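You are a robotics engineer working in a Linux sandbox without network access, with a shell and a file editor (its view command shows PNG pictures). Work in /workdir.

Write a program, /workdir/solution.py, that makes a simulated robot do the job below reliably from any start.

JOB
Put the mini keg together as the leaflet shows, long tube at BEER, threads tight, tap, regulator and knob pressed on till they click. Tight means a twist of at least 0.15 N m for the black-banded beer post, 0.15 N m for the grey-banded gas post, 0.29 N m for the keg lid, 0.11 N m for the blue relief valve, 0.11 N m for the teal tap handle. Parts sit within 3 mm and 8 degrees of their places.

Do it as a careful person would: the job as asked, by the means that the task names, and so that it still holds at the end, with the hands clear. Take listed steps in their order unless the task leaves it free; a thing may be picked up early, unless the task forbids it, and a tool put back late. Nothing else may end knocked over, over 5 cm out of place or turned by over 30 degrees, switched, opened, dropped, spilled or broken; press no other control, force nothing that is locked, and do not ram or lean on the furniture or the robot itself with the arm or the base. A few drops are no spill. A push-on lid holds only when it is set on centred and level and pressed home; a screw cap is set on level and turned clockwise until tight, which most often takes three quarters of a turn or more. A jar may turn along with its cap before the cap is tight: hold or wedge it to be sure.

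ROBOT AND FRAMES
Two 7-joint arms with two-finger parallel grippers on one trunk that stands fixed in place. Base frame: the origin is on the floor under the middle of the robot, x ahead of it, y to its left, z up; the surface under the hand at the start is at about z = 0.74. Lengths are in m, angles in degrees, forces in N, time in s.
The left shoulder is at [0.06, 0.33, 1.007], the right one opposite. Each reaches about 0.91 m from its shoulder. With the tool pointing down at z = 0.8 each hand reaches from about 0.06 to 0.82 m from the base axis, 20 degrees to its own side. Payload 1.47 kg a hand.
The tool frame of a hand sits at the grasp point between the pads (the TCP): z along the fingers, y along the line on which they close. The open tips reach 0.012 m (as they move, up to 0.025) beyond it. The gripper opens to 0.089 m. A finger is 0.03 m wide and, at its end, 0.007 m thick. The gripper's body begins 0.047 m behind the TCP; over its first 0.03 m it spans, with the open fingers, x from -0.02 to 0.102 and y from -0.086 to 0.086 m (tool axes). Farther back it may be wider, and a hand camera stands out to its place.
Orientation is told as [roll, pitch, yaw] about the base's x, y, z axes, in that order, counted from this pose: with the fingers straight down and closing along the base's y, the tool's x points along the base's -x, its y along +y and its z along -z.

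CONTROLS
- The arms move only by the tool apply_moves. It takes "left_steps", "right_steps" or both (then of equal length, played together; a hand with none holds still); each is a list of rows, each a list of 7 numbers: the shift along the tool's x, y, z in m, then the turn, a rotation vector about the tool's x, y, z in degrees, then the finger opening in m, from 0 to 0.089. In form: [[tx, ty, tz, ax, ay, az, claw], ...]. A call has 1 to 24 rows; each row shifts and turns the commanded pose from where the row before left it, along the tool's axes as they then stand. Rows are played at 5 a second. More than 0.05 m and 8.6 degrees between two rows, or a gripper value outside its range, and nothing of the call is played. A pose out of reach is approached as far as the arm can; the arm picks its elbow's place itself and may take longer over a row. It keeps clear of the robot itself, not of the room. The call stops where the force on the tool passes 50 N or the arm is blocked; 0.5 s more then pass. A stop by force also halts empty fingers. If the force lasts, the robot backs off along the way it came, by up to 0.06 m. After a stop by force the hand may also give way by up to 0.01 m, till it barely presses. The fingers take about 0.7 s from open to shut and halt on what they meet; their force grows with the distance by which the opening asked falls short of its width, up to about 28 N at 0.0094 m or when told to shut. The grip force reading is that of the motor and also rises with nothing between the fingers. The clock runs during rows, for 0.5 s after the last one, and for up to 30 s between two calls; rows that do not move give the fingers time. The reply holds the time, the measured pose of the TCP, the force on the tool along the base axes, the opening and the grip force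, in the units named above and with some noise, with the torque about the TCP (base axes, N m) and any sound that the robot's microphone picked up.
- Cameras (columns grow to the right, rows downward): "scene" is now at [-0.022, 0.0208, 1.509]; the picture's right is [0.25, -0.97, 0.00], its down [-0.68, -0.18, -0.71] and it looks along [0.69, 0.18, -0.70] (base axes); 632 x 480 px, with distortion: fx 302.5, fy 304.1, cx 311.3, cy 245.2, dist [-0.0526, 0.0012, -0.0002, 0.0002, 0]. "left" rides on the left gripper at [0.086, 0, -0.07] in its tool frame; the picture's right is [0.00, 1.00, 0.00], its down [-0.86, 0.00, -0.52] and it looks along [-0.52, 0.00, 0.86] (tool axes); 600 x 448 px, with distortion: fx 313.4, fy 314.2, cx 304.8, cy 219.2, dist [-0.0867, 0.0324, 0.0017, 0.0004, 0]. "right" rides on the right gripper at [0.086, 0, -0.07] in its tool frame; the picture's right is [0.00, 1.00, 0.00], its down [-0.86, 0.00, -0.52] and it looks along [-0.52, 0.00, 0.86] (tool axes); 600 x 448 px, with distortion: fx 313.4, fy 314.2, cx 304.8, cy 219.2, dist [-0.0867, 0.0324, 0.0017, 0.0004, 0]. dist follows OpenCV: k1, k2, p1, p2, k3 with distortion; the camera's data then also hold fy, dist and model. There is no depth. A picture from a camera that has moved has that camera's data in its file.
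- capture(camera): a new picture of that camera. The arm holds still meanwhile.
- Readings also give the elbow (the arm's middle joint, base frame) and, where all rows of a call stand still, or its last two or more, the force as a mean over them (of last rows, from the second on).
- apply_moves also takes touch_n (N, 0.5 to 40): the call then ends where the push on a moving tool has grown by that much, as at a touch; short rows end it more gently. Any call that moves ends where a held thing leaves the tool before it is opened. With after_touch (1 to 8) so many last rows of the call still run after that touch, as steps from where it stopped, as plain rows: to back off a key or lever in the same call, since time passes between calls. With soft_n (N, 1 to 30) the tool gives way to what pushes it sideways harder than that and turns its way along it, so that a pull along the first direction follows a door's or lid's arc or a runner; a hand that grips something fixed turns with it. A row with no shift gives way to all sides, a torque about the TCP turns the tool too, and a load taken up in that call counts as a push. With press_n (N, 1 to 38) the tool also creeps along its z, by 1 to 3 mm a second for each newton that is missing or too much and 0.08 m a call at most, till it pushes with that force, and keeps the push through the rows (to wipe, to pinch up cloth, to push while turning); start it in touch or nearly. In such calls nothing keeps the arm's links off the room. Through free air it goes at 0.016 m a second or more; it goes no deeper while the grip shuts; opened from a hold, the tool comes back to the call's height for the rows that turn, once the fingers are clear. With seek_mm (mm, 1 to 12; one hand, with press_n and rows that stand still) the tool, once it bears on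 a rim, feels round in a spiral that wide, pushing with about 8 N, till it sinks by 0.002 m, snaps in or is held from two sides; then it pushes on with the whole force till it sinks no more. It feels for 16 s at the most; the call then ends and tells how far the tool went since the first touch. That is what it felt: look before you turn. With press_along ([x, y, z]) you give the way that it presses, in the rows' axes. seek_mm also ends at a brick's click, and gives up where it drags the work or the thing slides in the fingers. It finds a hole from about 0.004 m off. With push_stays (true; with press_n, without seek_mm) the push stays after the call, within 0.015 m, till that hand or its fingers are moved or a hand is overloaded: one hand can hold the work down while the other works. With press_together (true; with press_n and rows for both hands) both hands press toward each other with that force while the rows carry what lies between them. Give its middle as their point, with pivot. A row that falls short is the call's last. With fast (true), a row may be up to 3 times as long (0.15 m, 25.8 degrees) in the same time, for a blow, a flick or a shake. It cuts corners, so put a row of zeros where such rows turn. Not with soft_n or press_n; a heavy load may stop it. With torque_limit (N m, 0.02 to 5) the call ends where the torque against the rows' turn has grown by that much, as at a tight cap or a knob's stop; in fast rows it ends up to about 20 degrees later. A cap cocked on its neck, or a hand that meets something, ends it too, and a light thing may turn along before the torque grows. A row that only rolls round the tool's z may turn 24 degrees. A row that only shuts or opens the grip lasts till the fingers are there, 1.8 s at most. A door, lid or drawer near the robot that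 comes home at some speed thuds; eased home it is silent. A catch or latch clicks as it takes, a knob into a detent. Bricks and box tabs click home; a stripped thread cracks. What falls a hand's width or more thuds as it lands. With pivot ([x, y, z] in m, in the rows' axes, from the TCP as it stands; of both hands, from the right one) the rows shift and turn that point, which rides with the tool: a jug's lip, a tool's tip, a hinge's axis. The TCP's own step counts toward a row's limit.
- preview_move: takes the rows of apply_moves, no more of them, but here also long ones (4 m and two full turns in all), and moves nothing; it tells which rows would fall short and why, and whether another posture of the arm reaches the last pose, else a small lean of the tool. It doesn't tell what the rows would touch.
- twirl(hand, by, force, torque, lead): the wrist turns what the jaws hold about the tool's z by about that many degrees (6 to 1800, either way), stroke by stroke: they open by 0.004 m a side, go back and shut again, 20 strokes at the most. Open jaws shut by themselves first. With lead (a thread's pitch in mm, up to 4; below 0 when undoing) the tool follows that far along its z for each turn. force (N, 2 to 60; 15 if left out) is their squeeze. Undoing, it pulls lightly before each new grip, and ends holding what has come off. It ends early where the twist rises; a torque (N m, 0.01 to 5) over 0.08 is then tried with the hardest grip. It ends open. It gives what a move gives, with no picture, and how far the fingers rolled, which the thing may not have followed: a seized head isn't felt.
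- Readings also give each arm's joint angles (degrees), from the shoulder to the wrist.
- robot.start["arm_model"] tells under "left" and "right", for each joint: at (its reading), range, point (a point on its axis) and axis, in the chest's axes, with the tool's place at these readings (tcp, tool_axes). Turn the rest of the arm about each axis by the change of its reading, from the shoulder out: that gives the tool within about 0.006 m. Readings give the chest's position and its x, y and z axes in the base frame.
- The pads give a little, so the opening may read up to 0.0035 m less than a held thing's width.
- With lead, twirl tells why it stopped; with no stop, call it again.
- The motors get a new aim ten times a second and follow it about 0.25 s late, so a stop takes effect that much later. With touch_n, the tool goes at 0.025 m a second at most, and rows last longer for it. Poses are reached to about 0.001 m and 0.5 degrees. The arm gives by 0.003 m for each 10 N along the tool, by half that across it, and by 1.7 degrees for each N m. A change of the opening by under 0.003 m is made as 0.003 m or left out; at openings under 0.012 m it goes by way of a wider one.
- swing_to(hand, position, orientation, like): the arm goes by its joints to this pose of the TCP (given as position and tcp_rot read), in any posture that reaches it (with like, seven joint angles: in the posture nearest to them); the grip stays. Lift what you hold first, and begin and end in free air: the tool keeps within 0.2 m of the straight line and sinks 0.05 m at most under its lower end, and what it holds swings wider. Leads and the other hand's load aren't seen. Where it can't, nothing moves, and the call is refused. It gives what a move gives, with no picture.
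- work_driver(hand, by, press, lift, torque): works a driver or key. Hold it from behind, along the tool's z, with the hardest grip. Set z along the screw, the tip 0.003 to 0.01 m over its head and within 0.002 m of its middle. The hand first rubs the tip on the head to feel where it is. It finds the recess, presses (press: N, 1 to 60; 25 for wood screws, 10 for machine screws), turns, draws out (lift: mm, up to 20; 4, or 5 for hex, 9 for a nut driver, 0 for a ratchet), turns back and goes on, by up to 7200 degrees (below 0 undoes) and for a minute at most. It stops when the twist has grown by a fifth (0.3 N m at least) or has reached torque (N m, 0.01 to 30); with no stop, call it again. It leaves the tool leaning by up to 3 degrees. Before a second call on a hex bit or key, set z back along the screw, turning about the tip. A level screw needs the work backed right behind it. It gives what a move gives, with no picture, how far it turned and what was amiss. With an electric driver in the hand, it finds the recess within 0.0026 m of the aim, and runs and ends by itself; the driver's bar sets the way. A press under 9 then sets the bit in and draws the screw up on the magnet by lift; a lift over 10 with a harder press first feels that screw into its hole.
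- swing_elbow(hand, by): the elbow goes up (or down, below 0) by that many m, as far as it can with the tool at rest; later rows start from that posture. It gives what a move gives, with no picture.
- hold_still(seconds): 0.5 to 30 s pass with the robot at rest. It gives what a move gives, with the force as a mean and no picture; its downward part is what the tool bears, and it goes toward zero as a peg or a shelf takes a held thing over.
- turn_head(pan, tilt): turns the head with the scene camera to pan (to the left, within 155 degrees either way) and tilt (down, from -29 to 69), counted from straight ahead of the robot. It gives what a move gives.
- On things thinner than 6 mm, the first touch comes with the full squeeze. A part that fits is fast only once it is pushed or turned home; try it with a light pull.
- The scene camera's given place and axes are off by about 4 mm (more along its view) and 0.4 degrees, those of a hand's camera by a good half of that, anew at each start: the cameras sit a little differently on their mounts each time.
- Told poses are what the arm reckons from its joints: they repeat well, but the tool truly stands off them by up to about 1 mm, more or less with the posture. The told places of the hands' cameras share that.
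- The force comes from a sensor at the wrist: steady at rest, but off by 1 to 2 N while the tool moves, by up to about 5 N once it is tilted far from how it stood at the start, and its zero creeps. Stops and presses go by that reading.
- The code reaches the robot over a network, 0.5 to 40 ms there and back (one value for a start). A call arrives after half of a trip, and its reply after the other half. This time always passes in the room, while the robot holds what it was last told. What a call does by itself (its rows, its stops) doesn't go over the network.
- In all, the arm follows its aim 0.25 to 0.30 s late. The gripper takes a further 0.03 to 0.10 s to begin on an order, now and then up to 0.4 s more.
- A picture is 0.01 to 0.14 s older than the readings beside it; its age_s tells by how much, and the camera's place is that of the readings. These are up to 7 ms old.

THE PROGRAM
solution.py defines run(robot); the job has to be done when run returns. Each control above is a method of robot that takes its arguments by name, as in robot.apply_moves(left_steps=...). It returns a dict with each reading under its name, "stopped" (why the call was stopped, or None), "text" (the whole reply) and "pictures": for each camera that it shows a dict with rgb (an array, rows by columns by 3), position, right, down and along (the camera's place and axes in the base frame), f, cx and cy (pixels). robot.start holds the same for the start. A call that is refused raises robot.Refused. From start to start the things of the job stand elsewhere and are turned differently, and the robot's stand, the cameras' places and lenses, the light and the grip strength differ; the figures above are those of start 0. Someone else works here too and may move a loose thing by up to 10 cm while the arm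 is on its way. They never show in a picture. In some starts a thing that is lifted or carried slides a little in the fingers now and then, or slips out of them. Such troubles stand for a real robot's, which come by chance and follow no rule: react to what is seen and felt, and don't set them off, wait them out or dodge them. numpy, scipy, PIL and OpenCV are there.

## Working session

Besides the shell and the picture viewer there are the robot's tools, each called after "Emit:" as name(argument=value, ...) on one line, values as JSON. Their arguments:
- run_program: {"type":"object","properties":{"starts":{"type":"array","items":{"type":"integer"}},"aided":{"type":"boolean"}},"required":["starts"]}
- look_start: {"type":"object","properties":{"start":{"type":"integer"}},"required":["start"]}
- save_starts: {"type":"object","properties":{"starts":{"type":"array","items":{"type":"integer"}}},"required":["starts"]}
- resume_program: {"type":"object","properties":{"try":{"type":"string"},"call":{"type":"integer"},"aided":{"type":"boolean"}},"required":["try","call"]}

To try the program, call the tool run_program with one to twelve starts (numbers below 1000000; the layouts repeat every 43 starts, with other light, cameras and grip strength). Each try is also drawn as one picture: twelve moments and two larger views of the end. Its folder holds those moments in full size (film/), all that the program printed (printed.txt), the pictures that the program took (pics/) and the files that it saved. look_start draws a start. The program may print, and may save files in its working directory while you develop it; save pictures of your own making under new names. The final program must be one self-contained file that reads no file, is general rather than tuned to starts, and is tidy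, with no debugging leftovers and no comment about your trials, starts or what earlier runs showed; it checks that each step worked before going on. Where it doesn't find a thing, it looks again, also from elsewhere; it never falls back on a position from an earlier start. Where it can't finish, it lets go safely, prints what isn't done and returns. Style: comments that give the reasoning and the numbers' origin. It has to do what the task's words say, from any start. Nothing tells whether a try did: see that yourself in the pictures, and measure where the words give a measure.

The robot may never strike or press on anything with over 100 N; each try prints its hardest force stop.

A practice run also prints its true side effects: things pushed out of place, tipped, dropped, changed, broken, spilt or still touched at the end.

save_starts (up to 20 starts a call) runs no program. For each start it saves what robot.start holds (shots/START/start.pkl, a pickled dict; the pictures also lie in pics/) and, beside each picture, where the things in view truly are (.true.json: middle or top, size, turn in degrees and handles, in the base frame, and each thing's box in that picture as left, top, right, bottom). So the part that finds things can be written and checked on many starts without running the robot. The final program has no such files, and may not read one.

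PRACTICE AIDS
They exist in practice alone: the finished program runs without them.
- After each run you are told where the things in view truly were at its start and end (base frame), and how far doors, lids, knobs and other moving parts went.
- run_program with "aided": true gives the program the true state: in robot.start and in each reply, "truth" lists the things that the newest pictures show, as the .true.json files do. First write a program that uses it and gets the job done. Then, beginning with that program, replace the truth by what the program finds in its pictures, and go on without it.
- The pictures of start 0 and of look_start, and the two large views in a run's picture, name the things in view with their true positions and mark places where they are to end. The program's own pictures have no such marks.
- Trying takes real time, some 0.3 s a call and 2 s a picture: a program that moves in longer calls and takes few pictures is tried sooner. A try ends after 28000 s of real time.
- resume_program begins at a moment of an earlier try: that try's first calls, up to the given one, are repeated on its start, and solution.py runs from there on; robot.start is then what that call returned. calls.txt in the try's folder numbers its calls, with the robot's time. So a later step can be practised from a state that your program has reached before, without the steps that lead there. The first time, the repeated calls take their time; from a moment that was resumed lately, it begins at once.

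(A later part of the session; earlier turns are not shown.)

View /workdir/tmp/m36.png

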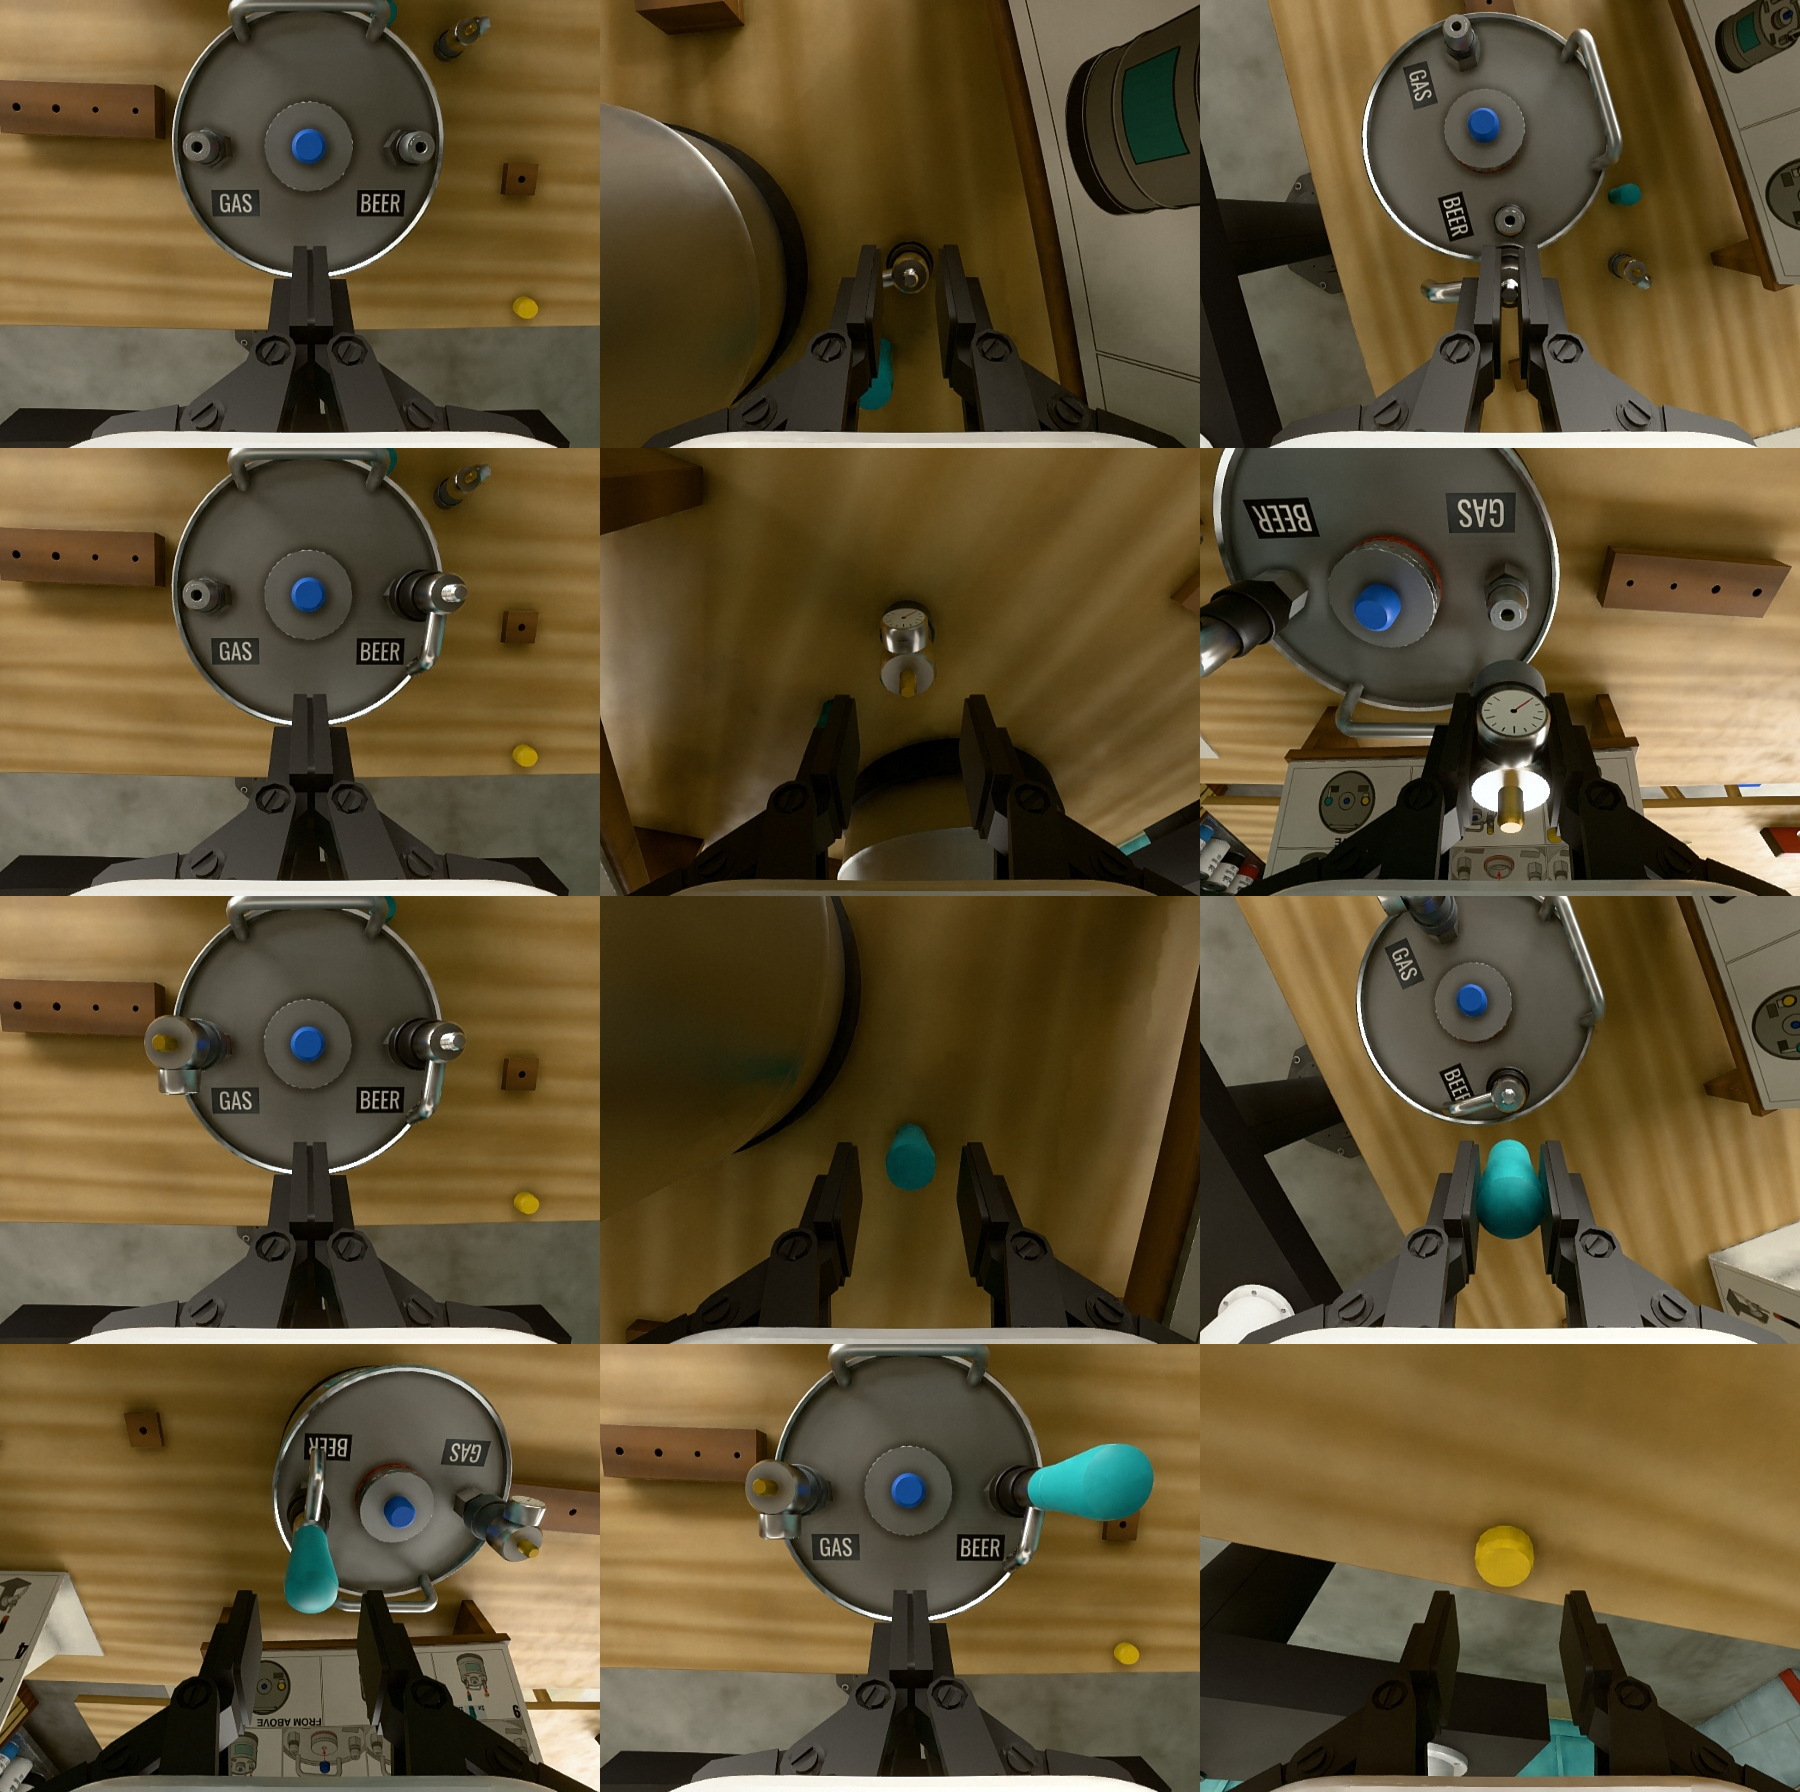

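```bash
cd /workdir && cat src/d_fit.py | sed -n 1,420p
```

```text
# ---------------------------------------------------------------------------------------------- finding things

def batched(score, rows, size, *arguments):
    """Scores the rows so many at a time, to save memory."""
    return np.concatenate([score(batch, *arguments) for batch in np.array_split(rows, len(rows) // size + 1)])


def search(score, start, stages):
    """Grid searches, each round the best of the one before. A stage tells whether it uses the fine
    edges, then a span and a step for each parameter. Returns the best parameters and their score."""
    for fine, *ranges in stages:
        grid = start + mesh(*[around(*pair) for pair in ranges])
        values = batched(score, grid, 1000, fine)
        start = grid[values.argmax()]
    return start, values.max()


def flat_stages(span, *still):
    """Stages for a search in x and y down to 0.1 mm; a pixel is about 0.5 mm at close range."""
    return [(fine, (reach, step), (reach, step), *still)
            for fine, reach, step in ((False, span, 0.7 * MM), (True, 1.2 * MM, 0.3 * MM), (True, 0.3 * MM, 0.1 * MM))]


def locate(view, shape, foot, span, axis=UP):
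    """The shape's place near that foot, at the same height, and how well it fits there."""
    def score(feet, fine):
        fit, seen = view.match(shape, feet, axis, fine)
        return fit * np.minimum(seen / 0.6, 1)
    return search(score, foot, flat_stages(span, (0, 1)))


def finger_tip(views):
    """The pixel at which the tip of the shut fingers shows, the same in all pictures of one hand."""
    sides, front = mesh([0], [-6.2, 6.2], np.arange(-13, 0, 2)), mesh([0], [-5.5, -4, -2.5, 2.5, 4, 5.5], [0])
    points = SHUT_TIP + np.vstack([sides, front]) * MM
    tangents = np.array([[0, 0, 2]] * 14 + [[0, 2, 0]] * 6) * MM

    def follows(view, shifts, fine):
        position, axes = view.hand
        return view.follows(position + (points + shifts[:, None]) @ axes.T, tangents @ axes.T, fine, True)[0]

    def score(shifts, fine):
        return sum(follows(view, shifts, fine) for view in views)
    shift, _ = search(score, np.zeros(3), [(False, (0, 1), (0.007, 0.3 * MM), (0.011, 0.5 * MM)),
                                           (True, (0, 1), (0.5 * MM, 0.05 * MM), (MM, 0.1 * MM))])
    return views[0].project(views[0].hand[0] + views[0].hand[1] @ (SHUT_TIP + shift))


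class Keg:
    """Where the keg stands (x, y and the way its back faces) and what is on it so far."""
    # Points over its two labels, which are 36 by 20 mm. Nothing ever covers both, so it is followed by them.
    LABELS = np.vstack([mesh(around(0.011, 1.1 * MM), around(0.019, 1.2 * MM), [0]) + [-0.04, side * 0.055, 0]
                        for side in (-1, 1)])

    def __init__(self):
        self.place = np.zeros(3)
        self.lettering = None  # how the labels look
        self.done = []  # the steps whose parts are on it
        self.tops = {BEER: (PORT, DECK), MIDDLE: (NECK, DECK), GAS: (PORT, DECK)}  # shape and its foot's height

    def site(self, site, z, places=None):
        places = self.place if places is None else places
        return places * [1, 1, 0] + site * level(places[..., 2] + 90) + z * UP

    @property
    def open(self):
        return self.tops[MIDDLE][0] is NECK

    def columns(self):
        middle, back, left = self.site(MIDDLE, 0), level(self.place[2]), level(self.place[2] + 90)
        yield [*middle[:2], *middle[:2], 0.102, DECK]
        rim = middle + 0.0995 * level(np.arange(0, 361, 20.0))
        yield from ([*a[:2], *b[:2], 0.003, 0.908] for a, b in zip(rim, rim[1:]))
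        yield [*(middle + 0.09 * back + 0.045 * left)[:2], *(middle + 0.09 * back - 0.045 * left)[:2], 0.014, 0.947]
        for site, shape in ((BEER, PORT), (MIDDLE, NECK), (GAS, PORT)):
            top = DECK + (FLANGE if shape is PORT else shape).height
            yield [*self.site(site, 0)[:2], *self.site(site, 0)[:2], shape.radius, top]
        for step in self.done:
            yield from self.part(step, step.home).columns() if "tube" not in step.kind else ()

    def part(self, step, height):
        """A step's part over its place, with its foot at that height and its spout or gauge to the front."""
        nose = level(self.place[2] + 180) if step.kind in NOSES else None
        return Piece(step.kind, self.site(step.site, height), UP, nose)

    def deck(self, margin):
        """Spots all over its free top, 4 mm apart, that keep that margin from its three openings."""
        middle = self.site(MIDDLE, DECK)
        spots = middle + square_grid(0.092, 0.004)
        gaps = np.min([apart(spots, self.site(site, 0)) - shape.radius for site, (shape, _) in self.tops.items()], 0)
        free = clearance(spots[:, None] + 0.006 * UP, self.columns()) > min(margin, 0)
        return spots[(apart(spots, middle) < 0.094) & (gaps > margin) & free]

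    def hides(self, eye, points):
        """Whether the lines of sight to these points run through the barrel."""
        middle, sight = self.site(MIDDLE, 0), eye - points
        below_top = np.clip((DECK - points[:, 2]) / sight[:, 2], 0, 1)
        nearest = ((middle - points) * sight)[:, :2].sum(1) / ((sight[:, :2] ** 2).sum(1) + 1e-9)
        return (apart(points + sight * np.clip(nearest, 0, below_top)[:, None], middle) < 0.102) & (below_top > 0)

    def add(self, step):
        self.done.append(step)
        if step.kind != "gasket":
            self.tops[step.site] = (FLANGE, DECK) if "tube" in step.kind else (SHAPES[step.kind], step.home)

    def spot(self, view):
        """Finds the barrel anywhere on the table before the robot, in the head's picture. Tells whether it is seen."""
        def score(feet, fine):
            fit, seen = view.match(BARREL, feet, UP, fine)
            return fit * seen
        foot, fit = search(score, np.array([0.6, 0, TABLE]),
                           [(False, (0.27, 0.003), (0.4, 0.003), (0, 1)), (True, (0.003, MM), (0.003, MM), (0, 1))])
        if fit > 0.3:
            self.place[:2] = foot[:2]
        return fit > 0.3

    def fit(self, views, span, turn):
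        """Fits its place, within that span and turn, to the outlines of its three openings."""
        def score(places, fine):
            fits = np.array([view.match(shape, self.site(site, z, places), UP, fine)
                             for view in views for site, (shape, z) in self.tops.items()])
            return fits.prod(1).sum(0) / (fits[:, 1].sum(0) + 0.5)
        self.place, _ = search(score, self.place, [(False, (span, 1.5 * MM), (span, 1.5 * MM), (turn, 1.5)),
                                                   (True, (1.2 * MM, 0.4 * MM), (1.2 * MM, 0.4 * MM), (1, 0.5))])

    def labels(self, view, places, every=1):
        """What the picture shows where the labels would be for each place, and how much of it is in view."""
        offsets = self.LABELS[::every] @ level_frames(places[:, 2])
        pixels = view.project(self.site(MIDDLE, DECK, places)[:, None] + offsets)
        return view.sample(view.detail, pixels), view.sample(view.open, pixels)

    def learn(self, views):
        looks, shown = np.moveaxis([self.labels(view, self.place[None]) for view in views], 1, 0)
        self.lettering = ((looks * shown).sum(0) / (shown.sum(0) + 0.1))[0]

    def follow(self, view, span, turn, least=0.6):
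        """Finds the keg again within that span and turn, by the correlation of its labels with how they looked
        at first. That is over 0.9 where both show well, and under 0.8 at any wrong place. Tells whether it was seen."""
        def score(places, fine):
            every = 1 if fine else 5
            (look, shown), known = self.labels(view, places, every), self.lettering[::every]
            power = np.maximum(shown @ known ** 2, 0.3 * known @ known) * ((shown * look ** 2).sum(1) + 1e-6)
            return (shown * look) @ known / np.sqrt(power)
        stages = [(False, (span, 1.5 * MM), (span, 1.5 * MM), (turn, 1.5))]
        stages += [(True, *[(3 * step * MM, step * MM)] * 2, (min(turn, 3 * step), step)) for step in (0.45, 0.12)]
        place, fit = search(score, self.place, stages)
        if fit > least:
            self.place = place
        return fit > least

    def cast(self, views):
        """The tint of the bare plate before and behind the neck."""
        points = self.site(MIDDLE, DECK) + 0.05 * level(self.place[2] + np.append(around(45, 5), 180 + around(20, 5)))
        pixels = [view.project(points)[None] for view in views]
        tints = [view.sample(view.tint, at)[view.sample(view.open, at) > 0.9] for view, at in zip(views, pixels)]
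        return np.median(np.vstack(tints), 0)

    def calibrate(self, views, tip):
        """Fits the keg's place together with the error of the camera's mount, which views from three
        sides and the pixel of the shut fingers' tip tell apart. The mount is off by some 3 mm and
        0.005 rad; the finger tip is good to half a pixel, the keg, through the arm's own errors, to one."""
        unknowns = np.append(np.zeros(6), self.place)
        for span in (0.009, 0.002):
            sightings = []
            for view in views:
                for site, (shape, z) in self.tops.items():
                    foot, fit = locate(view, shape, self.site(site, z), span)
                    if fit > 0.25:
                        sightings.append((view, site, z + shape.height, view.project(foot + UP * shape.height)))

            def misfit(x):
                for view in views:
                    view.remount(x[:6])
                pixels = [view.project(self.site(site, z, x[6:])) - pixel for view, site, z, pixel in sightings]
                fingers = views[0].project(views[0].hand[0] + views[0].hand[1] @ SHUT_TIP) - tip
                return np.concatenate([np.ravel(pixels), fingers / 0.5, x[:3] / 0.003, x[3:6] / 0.005])

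            if len(sightings) < 6:
                raise Mishap("the keg's openings were not seen")
            unknowns = least_squares(misfit, unknowns, x_scale=[MM] * 8 + [0.1], loss="soft_l1", f_scale=2).x
            misfit(unknowns)
            self.place = unknowns[6:]
        return unknowns[:6]


class Leaflet:
    """The leaflet leans back by 30 degrees on a riser 0.1 high, which stands out 5 mm before it and 10 beside it;
    parts can stand close to that. Its place is the middle of its lower edge and the way its back faces."""
    CORNERS = np.array([[0, -0.212, 0.84], [0, 0.212, 0.84], [0.153, 0.212, 1.105], [0.153, -0.212, 1.105]])

    def __init__(self):
        self.place = np.array([2.0, 0, 0])

    def fit(self, views, near):
        """Finds it about there, by where its pale sheet borders on wood: by the tints on both sides of its edges."""
        sides = np.roll(self.CORNERS, -1, 0) - self.CORNERS
        edges = self.CORNERS + sides * np.arange(0.025, 1, 0.05)[:, None, None]
        inward = np.array([1, -1])[:, None, None, None] * unit(np.roll(sides, -1, 0))
        pales = [np.diff(view.tint)[..., 0] for view in views]

        def contrast(view, pale, inner, outer):
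            shown = view.sample(view.open, inner) * view.sample(view.open, outer)
            return ((view.sample(pale, inner) - view.sample(pale, outer)).clip(-0.4, 0.4) * shown).sum(1)

        def score(places, fine):
            points = (edges + inward * (0.0025 if fine else 0.006)).reshape(2, 1, -1, 3)
            points = (places * [1, 1, 0])[:, None] + points @ level_frames(places[:, 2])
            return sum(contrast(view, pale, *view.project(points)) for view, pale in zip(views, pales))
        self.place, _ = search(score, near, [(False, (0.08, 0.006), (0.15, 0.006), (12, 2)),
                                             (True, (0.006, MM), (0.008, 2 * MM), (2, 0.5))])

    def clearance(self, points):
        offset = points - self.place * [1, 1, 0]
        back, aside, z = offset @ level(self.place[2]) + 0.005, offset @ level(self.place[2] + 90), points[..., 2]
        face = np.maximum(np.maximum(-back, z - 1.105), (z - 0.84) * 0.5 - back * 0.866)
        return np.maximum(face, abs(aside) - 0.222).min(1)


def likeness(views, keg, kind, feet, axes=UP, noses=None):
    """How much the pictures look as if that part stood there: edge fit times paint, averaged over the
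    views that show the place. About 0.5 for the right part, under 0.25 for bare wood."""
    shape, axes = SHAPES[kind], np.broadcast_to(axes, feet.shape)

    def measure(view, near):
        fit, seen = view.match(shape, feet[near], axes[near])
        fit *= np.minimum(seen / 0.6, 1)
        fit *= view.colour(shape, feet[near], axes[near])
        if noses is None or noses[0, 2] < -0.7:  # a gauge that it rests on is mostly hidden
            return fit * (1 if noses is None else 0.9)
        nose, out, height = NOSES[kind]
        roots = (feet + axes * height + noses * out)[near]
        more, shown = view.match(nose, roots, noses[near])
        return fit * (0.7 + 1.2 * more * shown * (0.3 + 0.7 * view.colour(nose, roots, noses[near])))
    return averaged(views, keg, feet + 0.8 * shape.height * axes, measure)


def averaged(views, keg, points, measure):
    """The mean of a measure over the views that show each point. The measure takes a view and the points' indices."""
    total, count = np.zeros(len(points)), np.full(len(points), 0.3)
    for view in views:
        pixels = view.project(points)
        near = np.flatnonzero(((pixels > 4) & (pixels < np.subtract(view.open.shape[::-1], 5))).all(1))
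        near = near[(view.open[tuple(pixels[near].T[::-1].astype(int))] > 0) & ~keg.hides(view.position, points[near])]
        if len(near):
            total[near] += measure(view, near)
            count[near] += 1
    return total / count


def occupied(views, keg, spots):
    """The spots over which, at the height of a lying part, most views show something else than wood."""
    points = spots + 0.009 * UP

    def painted(view, near):
        return cv2.dilate(view.paints.max(0), np.ones((5, 5)))[tuple(view.project(points[near]).T[::-1].astype(int))]
    return spots[averaged(views, keg, points, painted) > 50]


def sightings(views, keg, kind, spots, attitude):
    """The likeliest places among the spots for a part in that attitude, each with its score."""
    shape = SHAPES[kind]
    headings = np.arange(0, 360, np.degrees(0.008 / max(shape.height, shape.radius))) if attitude[0] % 180 else [0]
    places = np.column_stack([np.repeat(spots, len(headings), 0), np.tile(headings, len(spots))])

    def paint(batch):
        feet, axes, _ = resting(kind, batch, attitude)
        tops = feet + 0.8 * shape.height * axes
        return averaged(views, keg, tops, lambda view, near: view.colour(shape, feet[near], axes[near]))

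    def score(batch):
        return likeness(views, keg, kind, *resting(kind, batch, attitude)[:2])
    places, found = places[batched(paint, places, 30000) > 0.25], []
    if not len(places):
        return found
    best = np.argsort(-batched(score, places, 30000))[:400]
    places = (places[best, None] + mesh([-MM, MM], [-MM, MM], [0], [0])).reshape(-1, 4)
    scores = score(places)
    while len(found) < 4 and scores.max() > 0.05:
        place = places[scores.argmax()]
        scores[(apart(places, place) < 0.015) & (abs(wrap(places[:, 3] - place[3])) < 90)] = 0
        found.append(refit(views, keg, Piece.at(kind, place, attitude), 0.002))
    return found


def way_up(view, piece):
    """A standing part the way up that a close picture shows. Its foot has a rim that its top lacks:
    that of its bore or its stem."""
    shape, under, out = piece.shape, piece.place[:3], level(np.arange(0, 360, 10.0))
    foot, _ = locate(view, shape, under + shape.height * UP, 0.006, -UP)
    rims = foot + square_grid(1.5 * MM, 0.3 * MM)[:, None] + out * (shape.bores[0] or shape.radius_at(MM))
    # The valve's chamfer runs close to where its stem would be; on the other parts nothing does.
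    if view.follows(rims, np.cross(UP, out) * MM, True)[0].max() > (0.5 if piece.kind == "valve" else 0.16):
        return Piece(piece.kind, foot, -UP)
    return piece if piece.upright else Piece(piece.kind, locate(view, shape, under, 0.006)[0])


def pallor(views, keg, post):
    """How much the pictures speak for the grey band (over 0) or the black one (under 0). The band is set against the
    steel over it, which gets the same light. In the light's logarithm the grey band is about 0.2 darker than that,
    the black one 1.3, or 0.7 where it shows only a pixel wide. The wider it shows, the more a picture counts."""
    total = 0.0
    for view in views:
        foot, fit = locate(view, POST, post.foot, 2.8 * MM, post.axis)
        _, (frame,), _ = next(view.frames(POST, foot[None], post.axis[None], True))
        arcs = np.array([POST.radius_at(z) * level(around(80, 10)) + z * UP for z in (0.022, 0.031)])
        rings, hidden = view.project(foot + arcs @ frame), keg.hides(view.position, post.middle[None])[0]
        if fit > 0.36 and view.sample(view.open, rings).mean() > 0.95 and not hidden:
            band, steel = np.log(view.sample(view.rgb, rings) + 4.0).mean(2)
            width = np.linalg.norm(view.project(foot + 0.025 * post.axis) - view.project(foot + 0.018 * post.axis))
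            total += (np.median(band - steel) + np.interp(width, [1, 3], [0.45, 0.8])) * min(width / 3, 2)
    return total


def share_out(found, kinds):
    """Gives each kind one of the sighted things, so that the scores' sum is highest."""
    things, scores, pieces = [], np.zeros((len(kinds), len(found))), {}
    for score, piece in sorted(found, key=lambda pair: -pair[0]):
        core = piece.foot + piece.axis * np.linspace(0, piece.shape.height, 9)[:, None]
        same = [index for index, other in enumerate(things)
                if clearance(core[None], other.columns())[0] < piece.shape.radius / 2]
        things += [] if same else [piece]
        thing = same[0] if same else len(things) - 1
        for row in np.flatnonzero(np.array(kinds) == piece.kind):
            if (row, thing) not in pieces:
                scores[row, thing], pieces[row, thing] = score, piece
    return [pieces[pair] for pair in zip(*linear_sum_assignment(-scores)) if pair in pieces]


def hole_area(view, top):
    """How many square millimetres within 6.5 mm of that point are more like the darkest there than like the steel."""
    disc = square_grid(0.007, 0.5 * MM)
    light = view.sample(view.light, view.project(top + disc[apart(disc, np.zeros(3)) < 0.0065])[None])[0]
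    return (light < np.percentile(light, [3, 60]).mean()).sum() * 0.25


def part_on(view, keg, step):
    """The part as it stands on its place, or None. It has to show in outline and paint, and about as well
    as what it covers. A tube shows by the hole, which it narrows from some 40 to 19 square millimetres;
    a poppet by its white cap over that hole."""
    below, height = keg.tops[step.site]
    shape, home = (FLANGE, DECK) if "tube" in step.kind else (SHAPES[step.kind], step.home)
    offsets = mesh(around(1.5 * MM, 0.5 * MM), around(1.5 * MM, 0.5 * MM), np.arange(0, 0.012, MM))
    feet = keg.site(step.site, home) + offsets
    fits = view.match(shape, feet, UP, True)[0] - 10 * offsets[:, 2] - 30 * apart(offsets, np.zeros(3))
    fit, foot = fits.max(), feet[fits.argmax()]
    paint = view.colour(shape, foot[None], UP)[0]
    covered = locate(view, below, keg.site(step.site, height), MM)[1] if below.radius < shape.radius + 1.5 * MM else 0
    if "tube" in step.kind:
        there = fit > 0.27 and hole_area(view, foot + shape.height * UP) < 27
    else:
        there = paint > 0.85 if step.kind == "poppet" else fit * paint > 0.1 and fit > covered - 0.12
    return Piece(step.kind, foot + (step.home - home) * UP) if there else None


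def gasket_on(view, keg, step):
    """The gasket round the neck as a picture from the side shows it, or None. It has 1 mm of play. So it lies flat,
    or wedges at about 13 degrees, or hangs on the neck's rim, the steeper the farther it is off toward its low side."""
    shape, (neck, _) = SHAPES[step.kind], locate(view, NECK, keg.site(MIDDLE, DECK), 1.4 * MM)
    view.hide(neck + NECK.height * UP + (NECK.radius + MM) * level(np.arange(0, 360, 15.0)))
    x, y, low, lean = mesh(around(MM, 0.5 * MM), around(MM, 0.5 * MM), np.arange(0, 360, 15.0), [0, 13, 16, 18, 20]).T
    sine, off = np.sin(np.radians(lean))[:, None], (lean[:, None] - 16).clip(0) * MM
    axes = level(low) * sine + UP * np.sqrt(1 - sine ** 2)
    feet = neck + np.column_stack([x, y, shape.radius * sine]) + level(low) * (off - sine * shape.height / 2)
    fits, paint = view.match(shape, feet, axes)[0], view.colour(shape, feet, axes)
    best = (fits * paint).argmax()
    return Piece(step.kind, feet[best], axes[best]) if paint[best] > 0.5 else None


def in_hand(view, hold):
    """The held part as the picture shows it, in the tool frame. The pads keep it in their middle, but it can tip
    between them, and a tube, which hangs by its thin flange, can lean either way. The picture tells how far the
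    part is off across the line of sight. The first millimetre of that is the grip's own error; more means that
    it slid down. One that hardly shows there is also sought along its axis, as far as it can have slid."""
    (position, axes), held = view.hand, hold.piece
    along, height = unit(np.cross(held.axis, [0, 1, 0])), hold.lowest + 0.005
    hangs = "tube" in held.kind
    view.hide_nose(held.moved(axes, position))
    across = along if hangs else unit(np.cross([0, 1, 0], held.middle - CAMERA))
    near_side = along * np.sign(along @ (CAMERA - held.foot))
    # Seen from straight above, the flange hides a tube's end, and with that its lean.
    play = 8 if abs(along @ (unit(held.foot - CAMERA) - unit(held.middle - CAMERA))) > 0.03 else 0

    def posed(x):
        tips = np.outer(x[:, 1], [0, 1, 0]) + np.outer(x[:, 2], along)
        axis = Rotation.from_rotvec(tips, degrees=True).apply(held.axis)
        return held.foot + np.outer(x[:, 0], across) + held.axis * height - axis * (height + x[:, 3:]), axis

    def score(x, fine):
        feet, axis = posed(x)
        feet = position + feet @ axes.T
        fit, seen = view.match(held.shape, feet, axis @ axes.T, fine)
        if hangs:  # a tube's end is little of its outline, but it alone tells the lean toward the camera
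            out = level(np.linspace(-60, 60, 7)) @ [near_side, [0, 1, 0], [0, 0, 0]] @ axes.T
            fit += 0.3 * view.follows(feet[:, None] + 3.8 * MM * out, np.cross(axes @ held.axis, out) * MM, fine)[0]
        unlikely = abs(x[:, 0]) / 0.002 + np.hypot(x[:, 1], x[:, 2]).clip(0, 12) / 2
        return fit * (seen if hangs else np.minimum(seen / 0.6, 1)) - 0.02 * unlikely

    def seek(slid, *coarse):
        close = [(min(span, step), step / 3) for span, step in coarse]
        return search(score, np.array([0, 0, 0, slid]), [(False, *coarse), (True, *close)])
    ranges = [(0.003, 0.5 * MM), (play, 0.4), (play, 0.4)] if hangs else [(0.006, 0.5 * MM), (48, 1.5), (0, 1)]
    (best, fit), room = seek(0, *ranges, (0, 1)), held.shape.height - height
    if fit < 0.25 and room > 0.015 and not hangs:
        far = seek(room / 2, (0.002, MM), (48, 3), (0, 1), (room / 2, 1.5 * MM))
        best, fit = far if far[1] > fit else (best, fit)
    (foot,), (axis,) = posed(best[None])
    if held.shape.ring:  # its wall is drawn to the pads' middle from any side
        foot = foot - across * best[0]
    elif not hangs:
        sideways, downward = along @ across, -held.axis @ across
        slide = max(best[0] - sideways * MM, 0) * max(downward, 0) / (downward ** 2 + 0.05)
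        offset = (best[0] - slide * downward) * sideways / (sideways ** 2 + 0.1)
        foot += along * offset - held.axis * slide - across * best[0]
    return Piece(held.kind, foot, axis, held.nose) if fit > 0.2 else held


def refit(views, keg, piece, span, turn=180):
    """Fits a part's place within that span and turn. Returns its score and the part."""
```

```bash
cd /workdir && cat src/b3_hand.py; grep -n "NOSES" src/*.py; sed -n 1,80p src/b1_shape.py | grep -n -A12 "NOSES ="; ls tmp/*.py | head -80
```

```text
# ---------------------------------------------------------------------------------------------- the hand
# A pose is x, y, z of the TCP, the heading of the side that bears the camera, and the tilt of the
# fingers from straight down toward that heading. So the fingers always close along a level line.

CAMERA = np.array([0.086, 0.0, -0.07])
CAMERA_AXES = np.array([[0, 1, 0], [-0.856, 0, -0.517], [-0.517, 0, 0.856]]).T  # right, down, along
SHUT_TIP = np.array([0.015, 0.0, 0.0224])  # the middle of the shut fingers' front edge, as the camera sees it
REACH = 0.638  # of the 0.648 that upper arm and forearm span
WRIST = 163  # how far the last joint may be planned to turn
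TILTS = (-35.5, 65.5)  # beyond these the camera or the box on the back comes lower than the finger tips


def tool_axes(heading, tilt):
    ahead, angle = level(heading), np.radians(tilt)[..., None]
    x, z = np.cos(angle) * ahead + np.sin(angle) * UP, np.sin(angle) * ahead - np.cos(angle) * UP
    return np.stack([x, np.cross(z, x), z], -1)


def axes_of(poses):
    return tool_axes(poses[..., 3], poses[..., 4])


def shifted(poses, shift):
    return poses + np.append(shift, [0, 0])


def tip_depth(gap):
    """How far the finger tips reach beyond the TCP: they ride on 55 mm links, 12 mm beyond it when open."""
    return np.sqrt(0.055 ** 2 - (gap / 2 - 0.009) ** 2) - 0.030


def finger_boxes(gap):
    """The fingers as boxes (low corner, high corner) in the tool frame, measured from the pad's face and tip."""
    boxes = []
    for half, inner, outer, back, front in ((15, 0, 7, 10, 0), (15, 0, 11, 38, 10), (14, 1, 22, 48, 38),
                                            (14, 3, 36, 59, 48), (10, 3, 49, 85, 59)):
        box = np.array([[-half, inner, -back], [half, outer, -front]]) * MM + [0, gap / 2, tip_depth(gap)]
        boxes += [box, np.sort(box * [1, -1, 1], axis=0)]
    return boxes


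# The gripper's body in two steps, the box on its back, the camera and its bracket, the round wrist as a cross.
BODY_BOXES = np.array([[[-23, -53, -85], [23, 53, -46]], [[-30, -50, -180], [30, 50, -85]],
                       [[-55, -16, -118], [-30, 16, -80]], [[76, -14, -97], [110, 14, -64]],
                       [[40, -6, -120], [76, 6, -96]], [[-39, -16, -290], [39, 16, -130]],
                       [[-28, -30, -290], [28, 30, -180]]]) * MM


def corners(box):
    return mesh(*box.T)


@lru_cache(None)
def hand_points(gap):
    """Points over the hand's surface, closer together than what it can meet there is wide:
    a part, or at the tips the keg's rim."""
    points = []
    for box in finger_boxes(gap) + list(BODY_BOXES):
        spacing = 0.006 if box[0, 2] > 0 else 0.016 if box[1, 2] > -0.07 else 0.028
        grid = mesh(*[np.linspace(low, high, 2 + int((high - low) / spacing)) for low, high in box.T])
        points.append(grid[((grid == box[0]) | (grid == box[1])).any(1)])
    return np.vstack(points)


def clearance(points, columns):
    """For each set of points, the least distance to the columns; below 0 inside one."""
    least = np.full(len(points), 0.1)
    x, y, z = np.moveaxis(points.astype(np.float32), -1, 0)
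    lowest = z.min(1)
    for x0, y0, x1, y1, radius, top in columns:
        near = np.flatnonzero(lowest < top + 0.04)
        dx, dy, run_x, run_y = x[near] - x0, y[near] - y0, x1 - x0, y1 - y0
        share = np.clip((dx * run_x + dy * run_y) / (run_x ** 2 + run_y ** 2 + 1e-9), 0, 1)
        beside, above = np.hypot(dx - share * run_x, dy - share * run_y) - radius, z[near] - top
        distance = np.hypot(beside.clip(0), above.clip(0)) + np.maximum(beside, above).clip(None, 0)
        least[near] = np.minimum(least[near], distance.min(1))
    return least


class Hold:
    """A part in the frame of a hand that takes it with this tilt. The part leans toward
    the hand's heading, and its spout or gauge is turned from that heading."""

    def __init__(self, kind, tilt, grip=None, turn=None, lean=0.0):
        shape, (self.width, self.lowest) = SHAPES[kind], np.multiply(grip or GRIPS[kind], MM)
        # Open, the pads leave 7 mm to each side. From the rise on, the tips are over the part and its foot shows.
        self.opening = self.width + 0.014
        self.rise = max(0.035, shape.height - self.lowest + 0.015)
        self.clear = shape.height - self.lowest + 0.003  # the least rise that takes the tips off the part
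        up, back = tool_axes(0.0, tilt).T @ UP, tool_axes(0.0, tilt + lean).T
        axis, nose = back @ UP, None if turn is None else back @ level(turn)
        if abs(axis @ up) > STRAIGHT:
            # A tilted pad takes the part near its lower corner: 15 mm over that, the axis is
            # as far from the pad's side as from its tip.
            way = -1 if tilt < 0 else 1
            ahead = way * tool_axes(0.0, tilt)[0]
            corner = np.array([-0.015 * way, WALL * shape.ring, tip_depth(self.width)])
            reach = 0.015 * np.tan(np.radians(45 - abs(tilt)))
            if lean and kind in STUBBY:  # it is to be laid on its side, which then has to be about as low as the pads
                reach = max(reach, 0.03 * np.cos(np.radians(tilt)) - shape.radius - 0.003)
            foot = corner + ahead * reach - up * (self.lowest - shape.foot_height(lean))
        else:
            tips = mesh([-0.015, 0.015], [0], [tip_depth(self.width)])
            offset = (shape.radius_at(self.lowest + 0.02) - self.width / 2) * nose[1] if kind == "regulator" else 0
            # The pad's slanting edge only just gets past a stubby part's middle, so there it goes down to the table.
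            height = (tips @ up).min() - (0.8 * MM if kind in STUBBY else shape.radius / 6) + shape.foot_height(lean)
            foot = np.linalg.solve([axis, up, [0, 1, 0]], [(tips @ axis).min() - self.lowest, height, offset])
        self.piece = Piece(kind, foot, axis, nose)
        # Once a tap that lay is stood up, its spout is over a finger, which has to back out before it rises.
        self.retreat = 0.045 if kind == "tap" and lean and abs(nose[1]) > 0.7 else 0

    @property
    def tilt(self):
        """The hand's tilt at which the part is upright."""
        return np.degrees(np.arctan2(self.piece.axis[0], -self.piece.axis[2]))

    def heading(self, nose):
        """The hand's heading at which the upright part's nose points that way."""
        return bearing(nose) - bearing(tool_axes(0.0, self.tilt) @ self.piece.nose)

    def poses(self, feet, headings, leans=0.0):
        """The hand's poses that put the part on these feet."""
        tilts = wrap(np.full(len(headings), self.tilt) - leans)
        return np.column_stack([feet - tool_axes(headings, tilts) @ self.piece.foot, headings, tilts])

    def choices(self, piece):
        """All poses of the hand in which the held part is where that one is."""
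        if piece.lying:
            return self.poses(piece.foot, piece.heading + np.array([0, 180.0]), piece.lean * np.array([1, -1]))
        headings = np.arange(0, 360, 7.5) if self.piece.nose is None else np.array([self.heading(piece.nose)])
        return self.poses(piece.foot, headings, piece.lean)

    def draw_in(self, piece):
        """The pads draw the part to their middle; along them it stays where it was seen."""
        foot = np.array([piece.foot[0], self.piece.foot[1], piece.foot[2]])
        self.piece = Piece(piece.kind, foot, unit(piece.axis * [1, 0, 1]), piece.nose)
        return self.piece


class Clutch(Hold):
    """A hold from any side, round that share of the part's length, or on a leaning gasket's high wall. The
    part turns in it as it will and may have any width, so it only serves to get the part out into the open."""
    tilt = 0.0

    def __init__(self, piece, tilt, skew, share):
        # Open to a flat gasket's whole width, the tips are 4 mm higher than they are at its wall's.
        super().__init__(piece.kind, tilt, (GRIPS[piece.kind][0], -0.5 if piece.shape.ring and piece.upright else 1.2))
        axes, self.tilt, self.skew, self.width = tool_axes(piece.heading + skew, tilt), tilt, skew, None
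        if piece.shape.ring and piece.lying:
            under = piece.foot + WALL * np.cross(piece.axis, level(piece.heading + 90))
        else:
            under = at_height(piece.foot + piece.axis * share * piece.shape.height, piece.place[2])
            ahead, aside, _ = level_frames(np.array([piece.heading + skew]))[0] @ (piece.points() - under).T
            right, left = np.percentile(aside[abs(ahead) < 0.03], [0, 100])
            under += level(piece.heading + skew + 90) * (left + right) / 2
            self.opening, self.rise = left - right + 0.01, 2 * piece.shape.radius + 0.02
        self.piece = piece.moved(axes.T, self.piece.foot * [1, 0, 1] - axes.T @ under)

    def choices(self, piece):
        return self.poses(piece.foot, np.array([piece.heading + self.skew]))

    def draw_in(self, piece):
        return self.piece
src/b1_shape.py:141:NOSES = {"tap": (Shape([(36, 4.2, 4.2, "steel")]), 11 * MM, 42 * MM),
src/b2_steps.py:63:    return feet, axes, left * np.cos(roll) + np.cross(axes, left) * np.sin(roll) if kind in NOSES else None
src/b2_steps.py:127:            shape, out, height = NOSES[self.kind]
src/d_fit.py:85:        nose = level(self.place[2] + 180) if step.kind in NOSES else None
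src/d_fit.py:232:        nose, out, height = NOSES[kind]
src/f_plan.py:224:            headings = np.arange(0, 360, 45.0) if piece.kind in NOSES or attitude[0] % 180 else [0]
src/g_job.py:534:        if step.kind in NOSES:
src/z_dev.py:40:    return [(Piece(NAMES[t['name']],truefoot(t),UP,level(t['yaw']-90.) if NAMES[t['name']] in NOSES else None),t) for t in truth or [] if t['name'] in NAMES]
tmp/base.py
tmp/dev.py
tmp/e1.py
tmp/e2.py
tmp/e3.py
tmp/e4.py
tmp/e5.py
tmp/e6.py
tmp/e7.py
tmp/e8.py
tmp/ed.py
tmp/exp.py
tmp/kegline.py
tmp/lay.py
tmp/mont.py
tmp/p1.py
tmp/p2.py
tmp/p3.py
tmp/p4.py
tmp/p5.py
tmp/p6.py
tmp/run.py
tmp/run_hand.py
tmp/sel.py
tmp/stats.py
tmp/t1.py
tmp/t10.py
tmp/t100.py
tmp/t101.py
tmp/t102.py
tmp/t11.py
tmp/t110.py
tmp/t111.py
tmp/t112.py
tmp/t113.py
tmp/t114.py
tmp/t115.py
tmp/t12.py
tmp/t120.py
tmp/t121.py
tmp/t122.py
tmp/t123.py
tmp/t124.py
tmp/t13.py
tmp/t14.py
tmp/t15.py
tmp/t16.py
tmp/t17.py
tmp/t18.py
tmp/t19.py
tmp/t2.py
tmp/t20.py
tmp/t21.py
tmp/t22.py
tmp/t23.py
tmp/t24.py
tmp/t25.py
tmp/t26.py
tmp/t27.py
tmp/t28.py
tmp/t29.py
tmp/t3.py
tmp/t30.py
tmp/t31.py
tmp/t32.py
tmp/t33.py
tmp/t34.py
tmp/t35.py
tmp/t36.py
tmp/t37.py
tmp/t38.py
tmp/t4.py
tmp/t40.py
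tmp/t41.py
tmp/t42.py
tmp/t43.py
tmp/t44.py
tmp/t45.py
tmp/t46.py
tmp/t47.py
```

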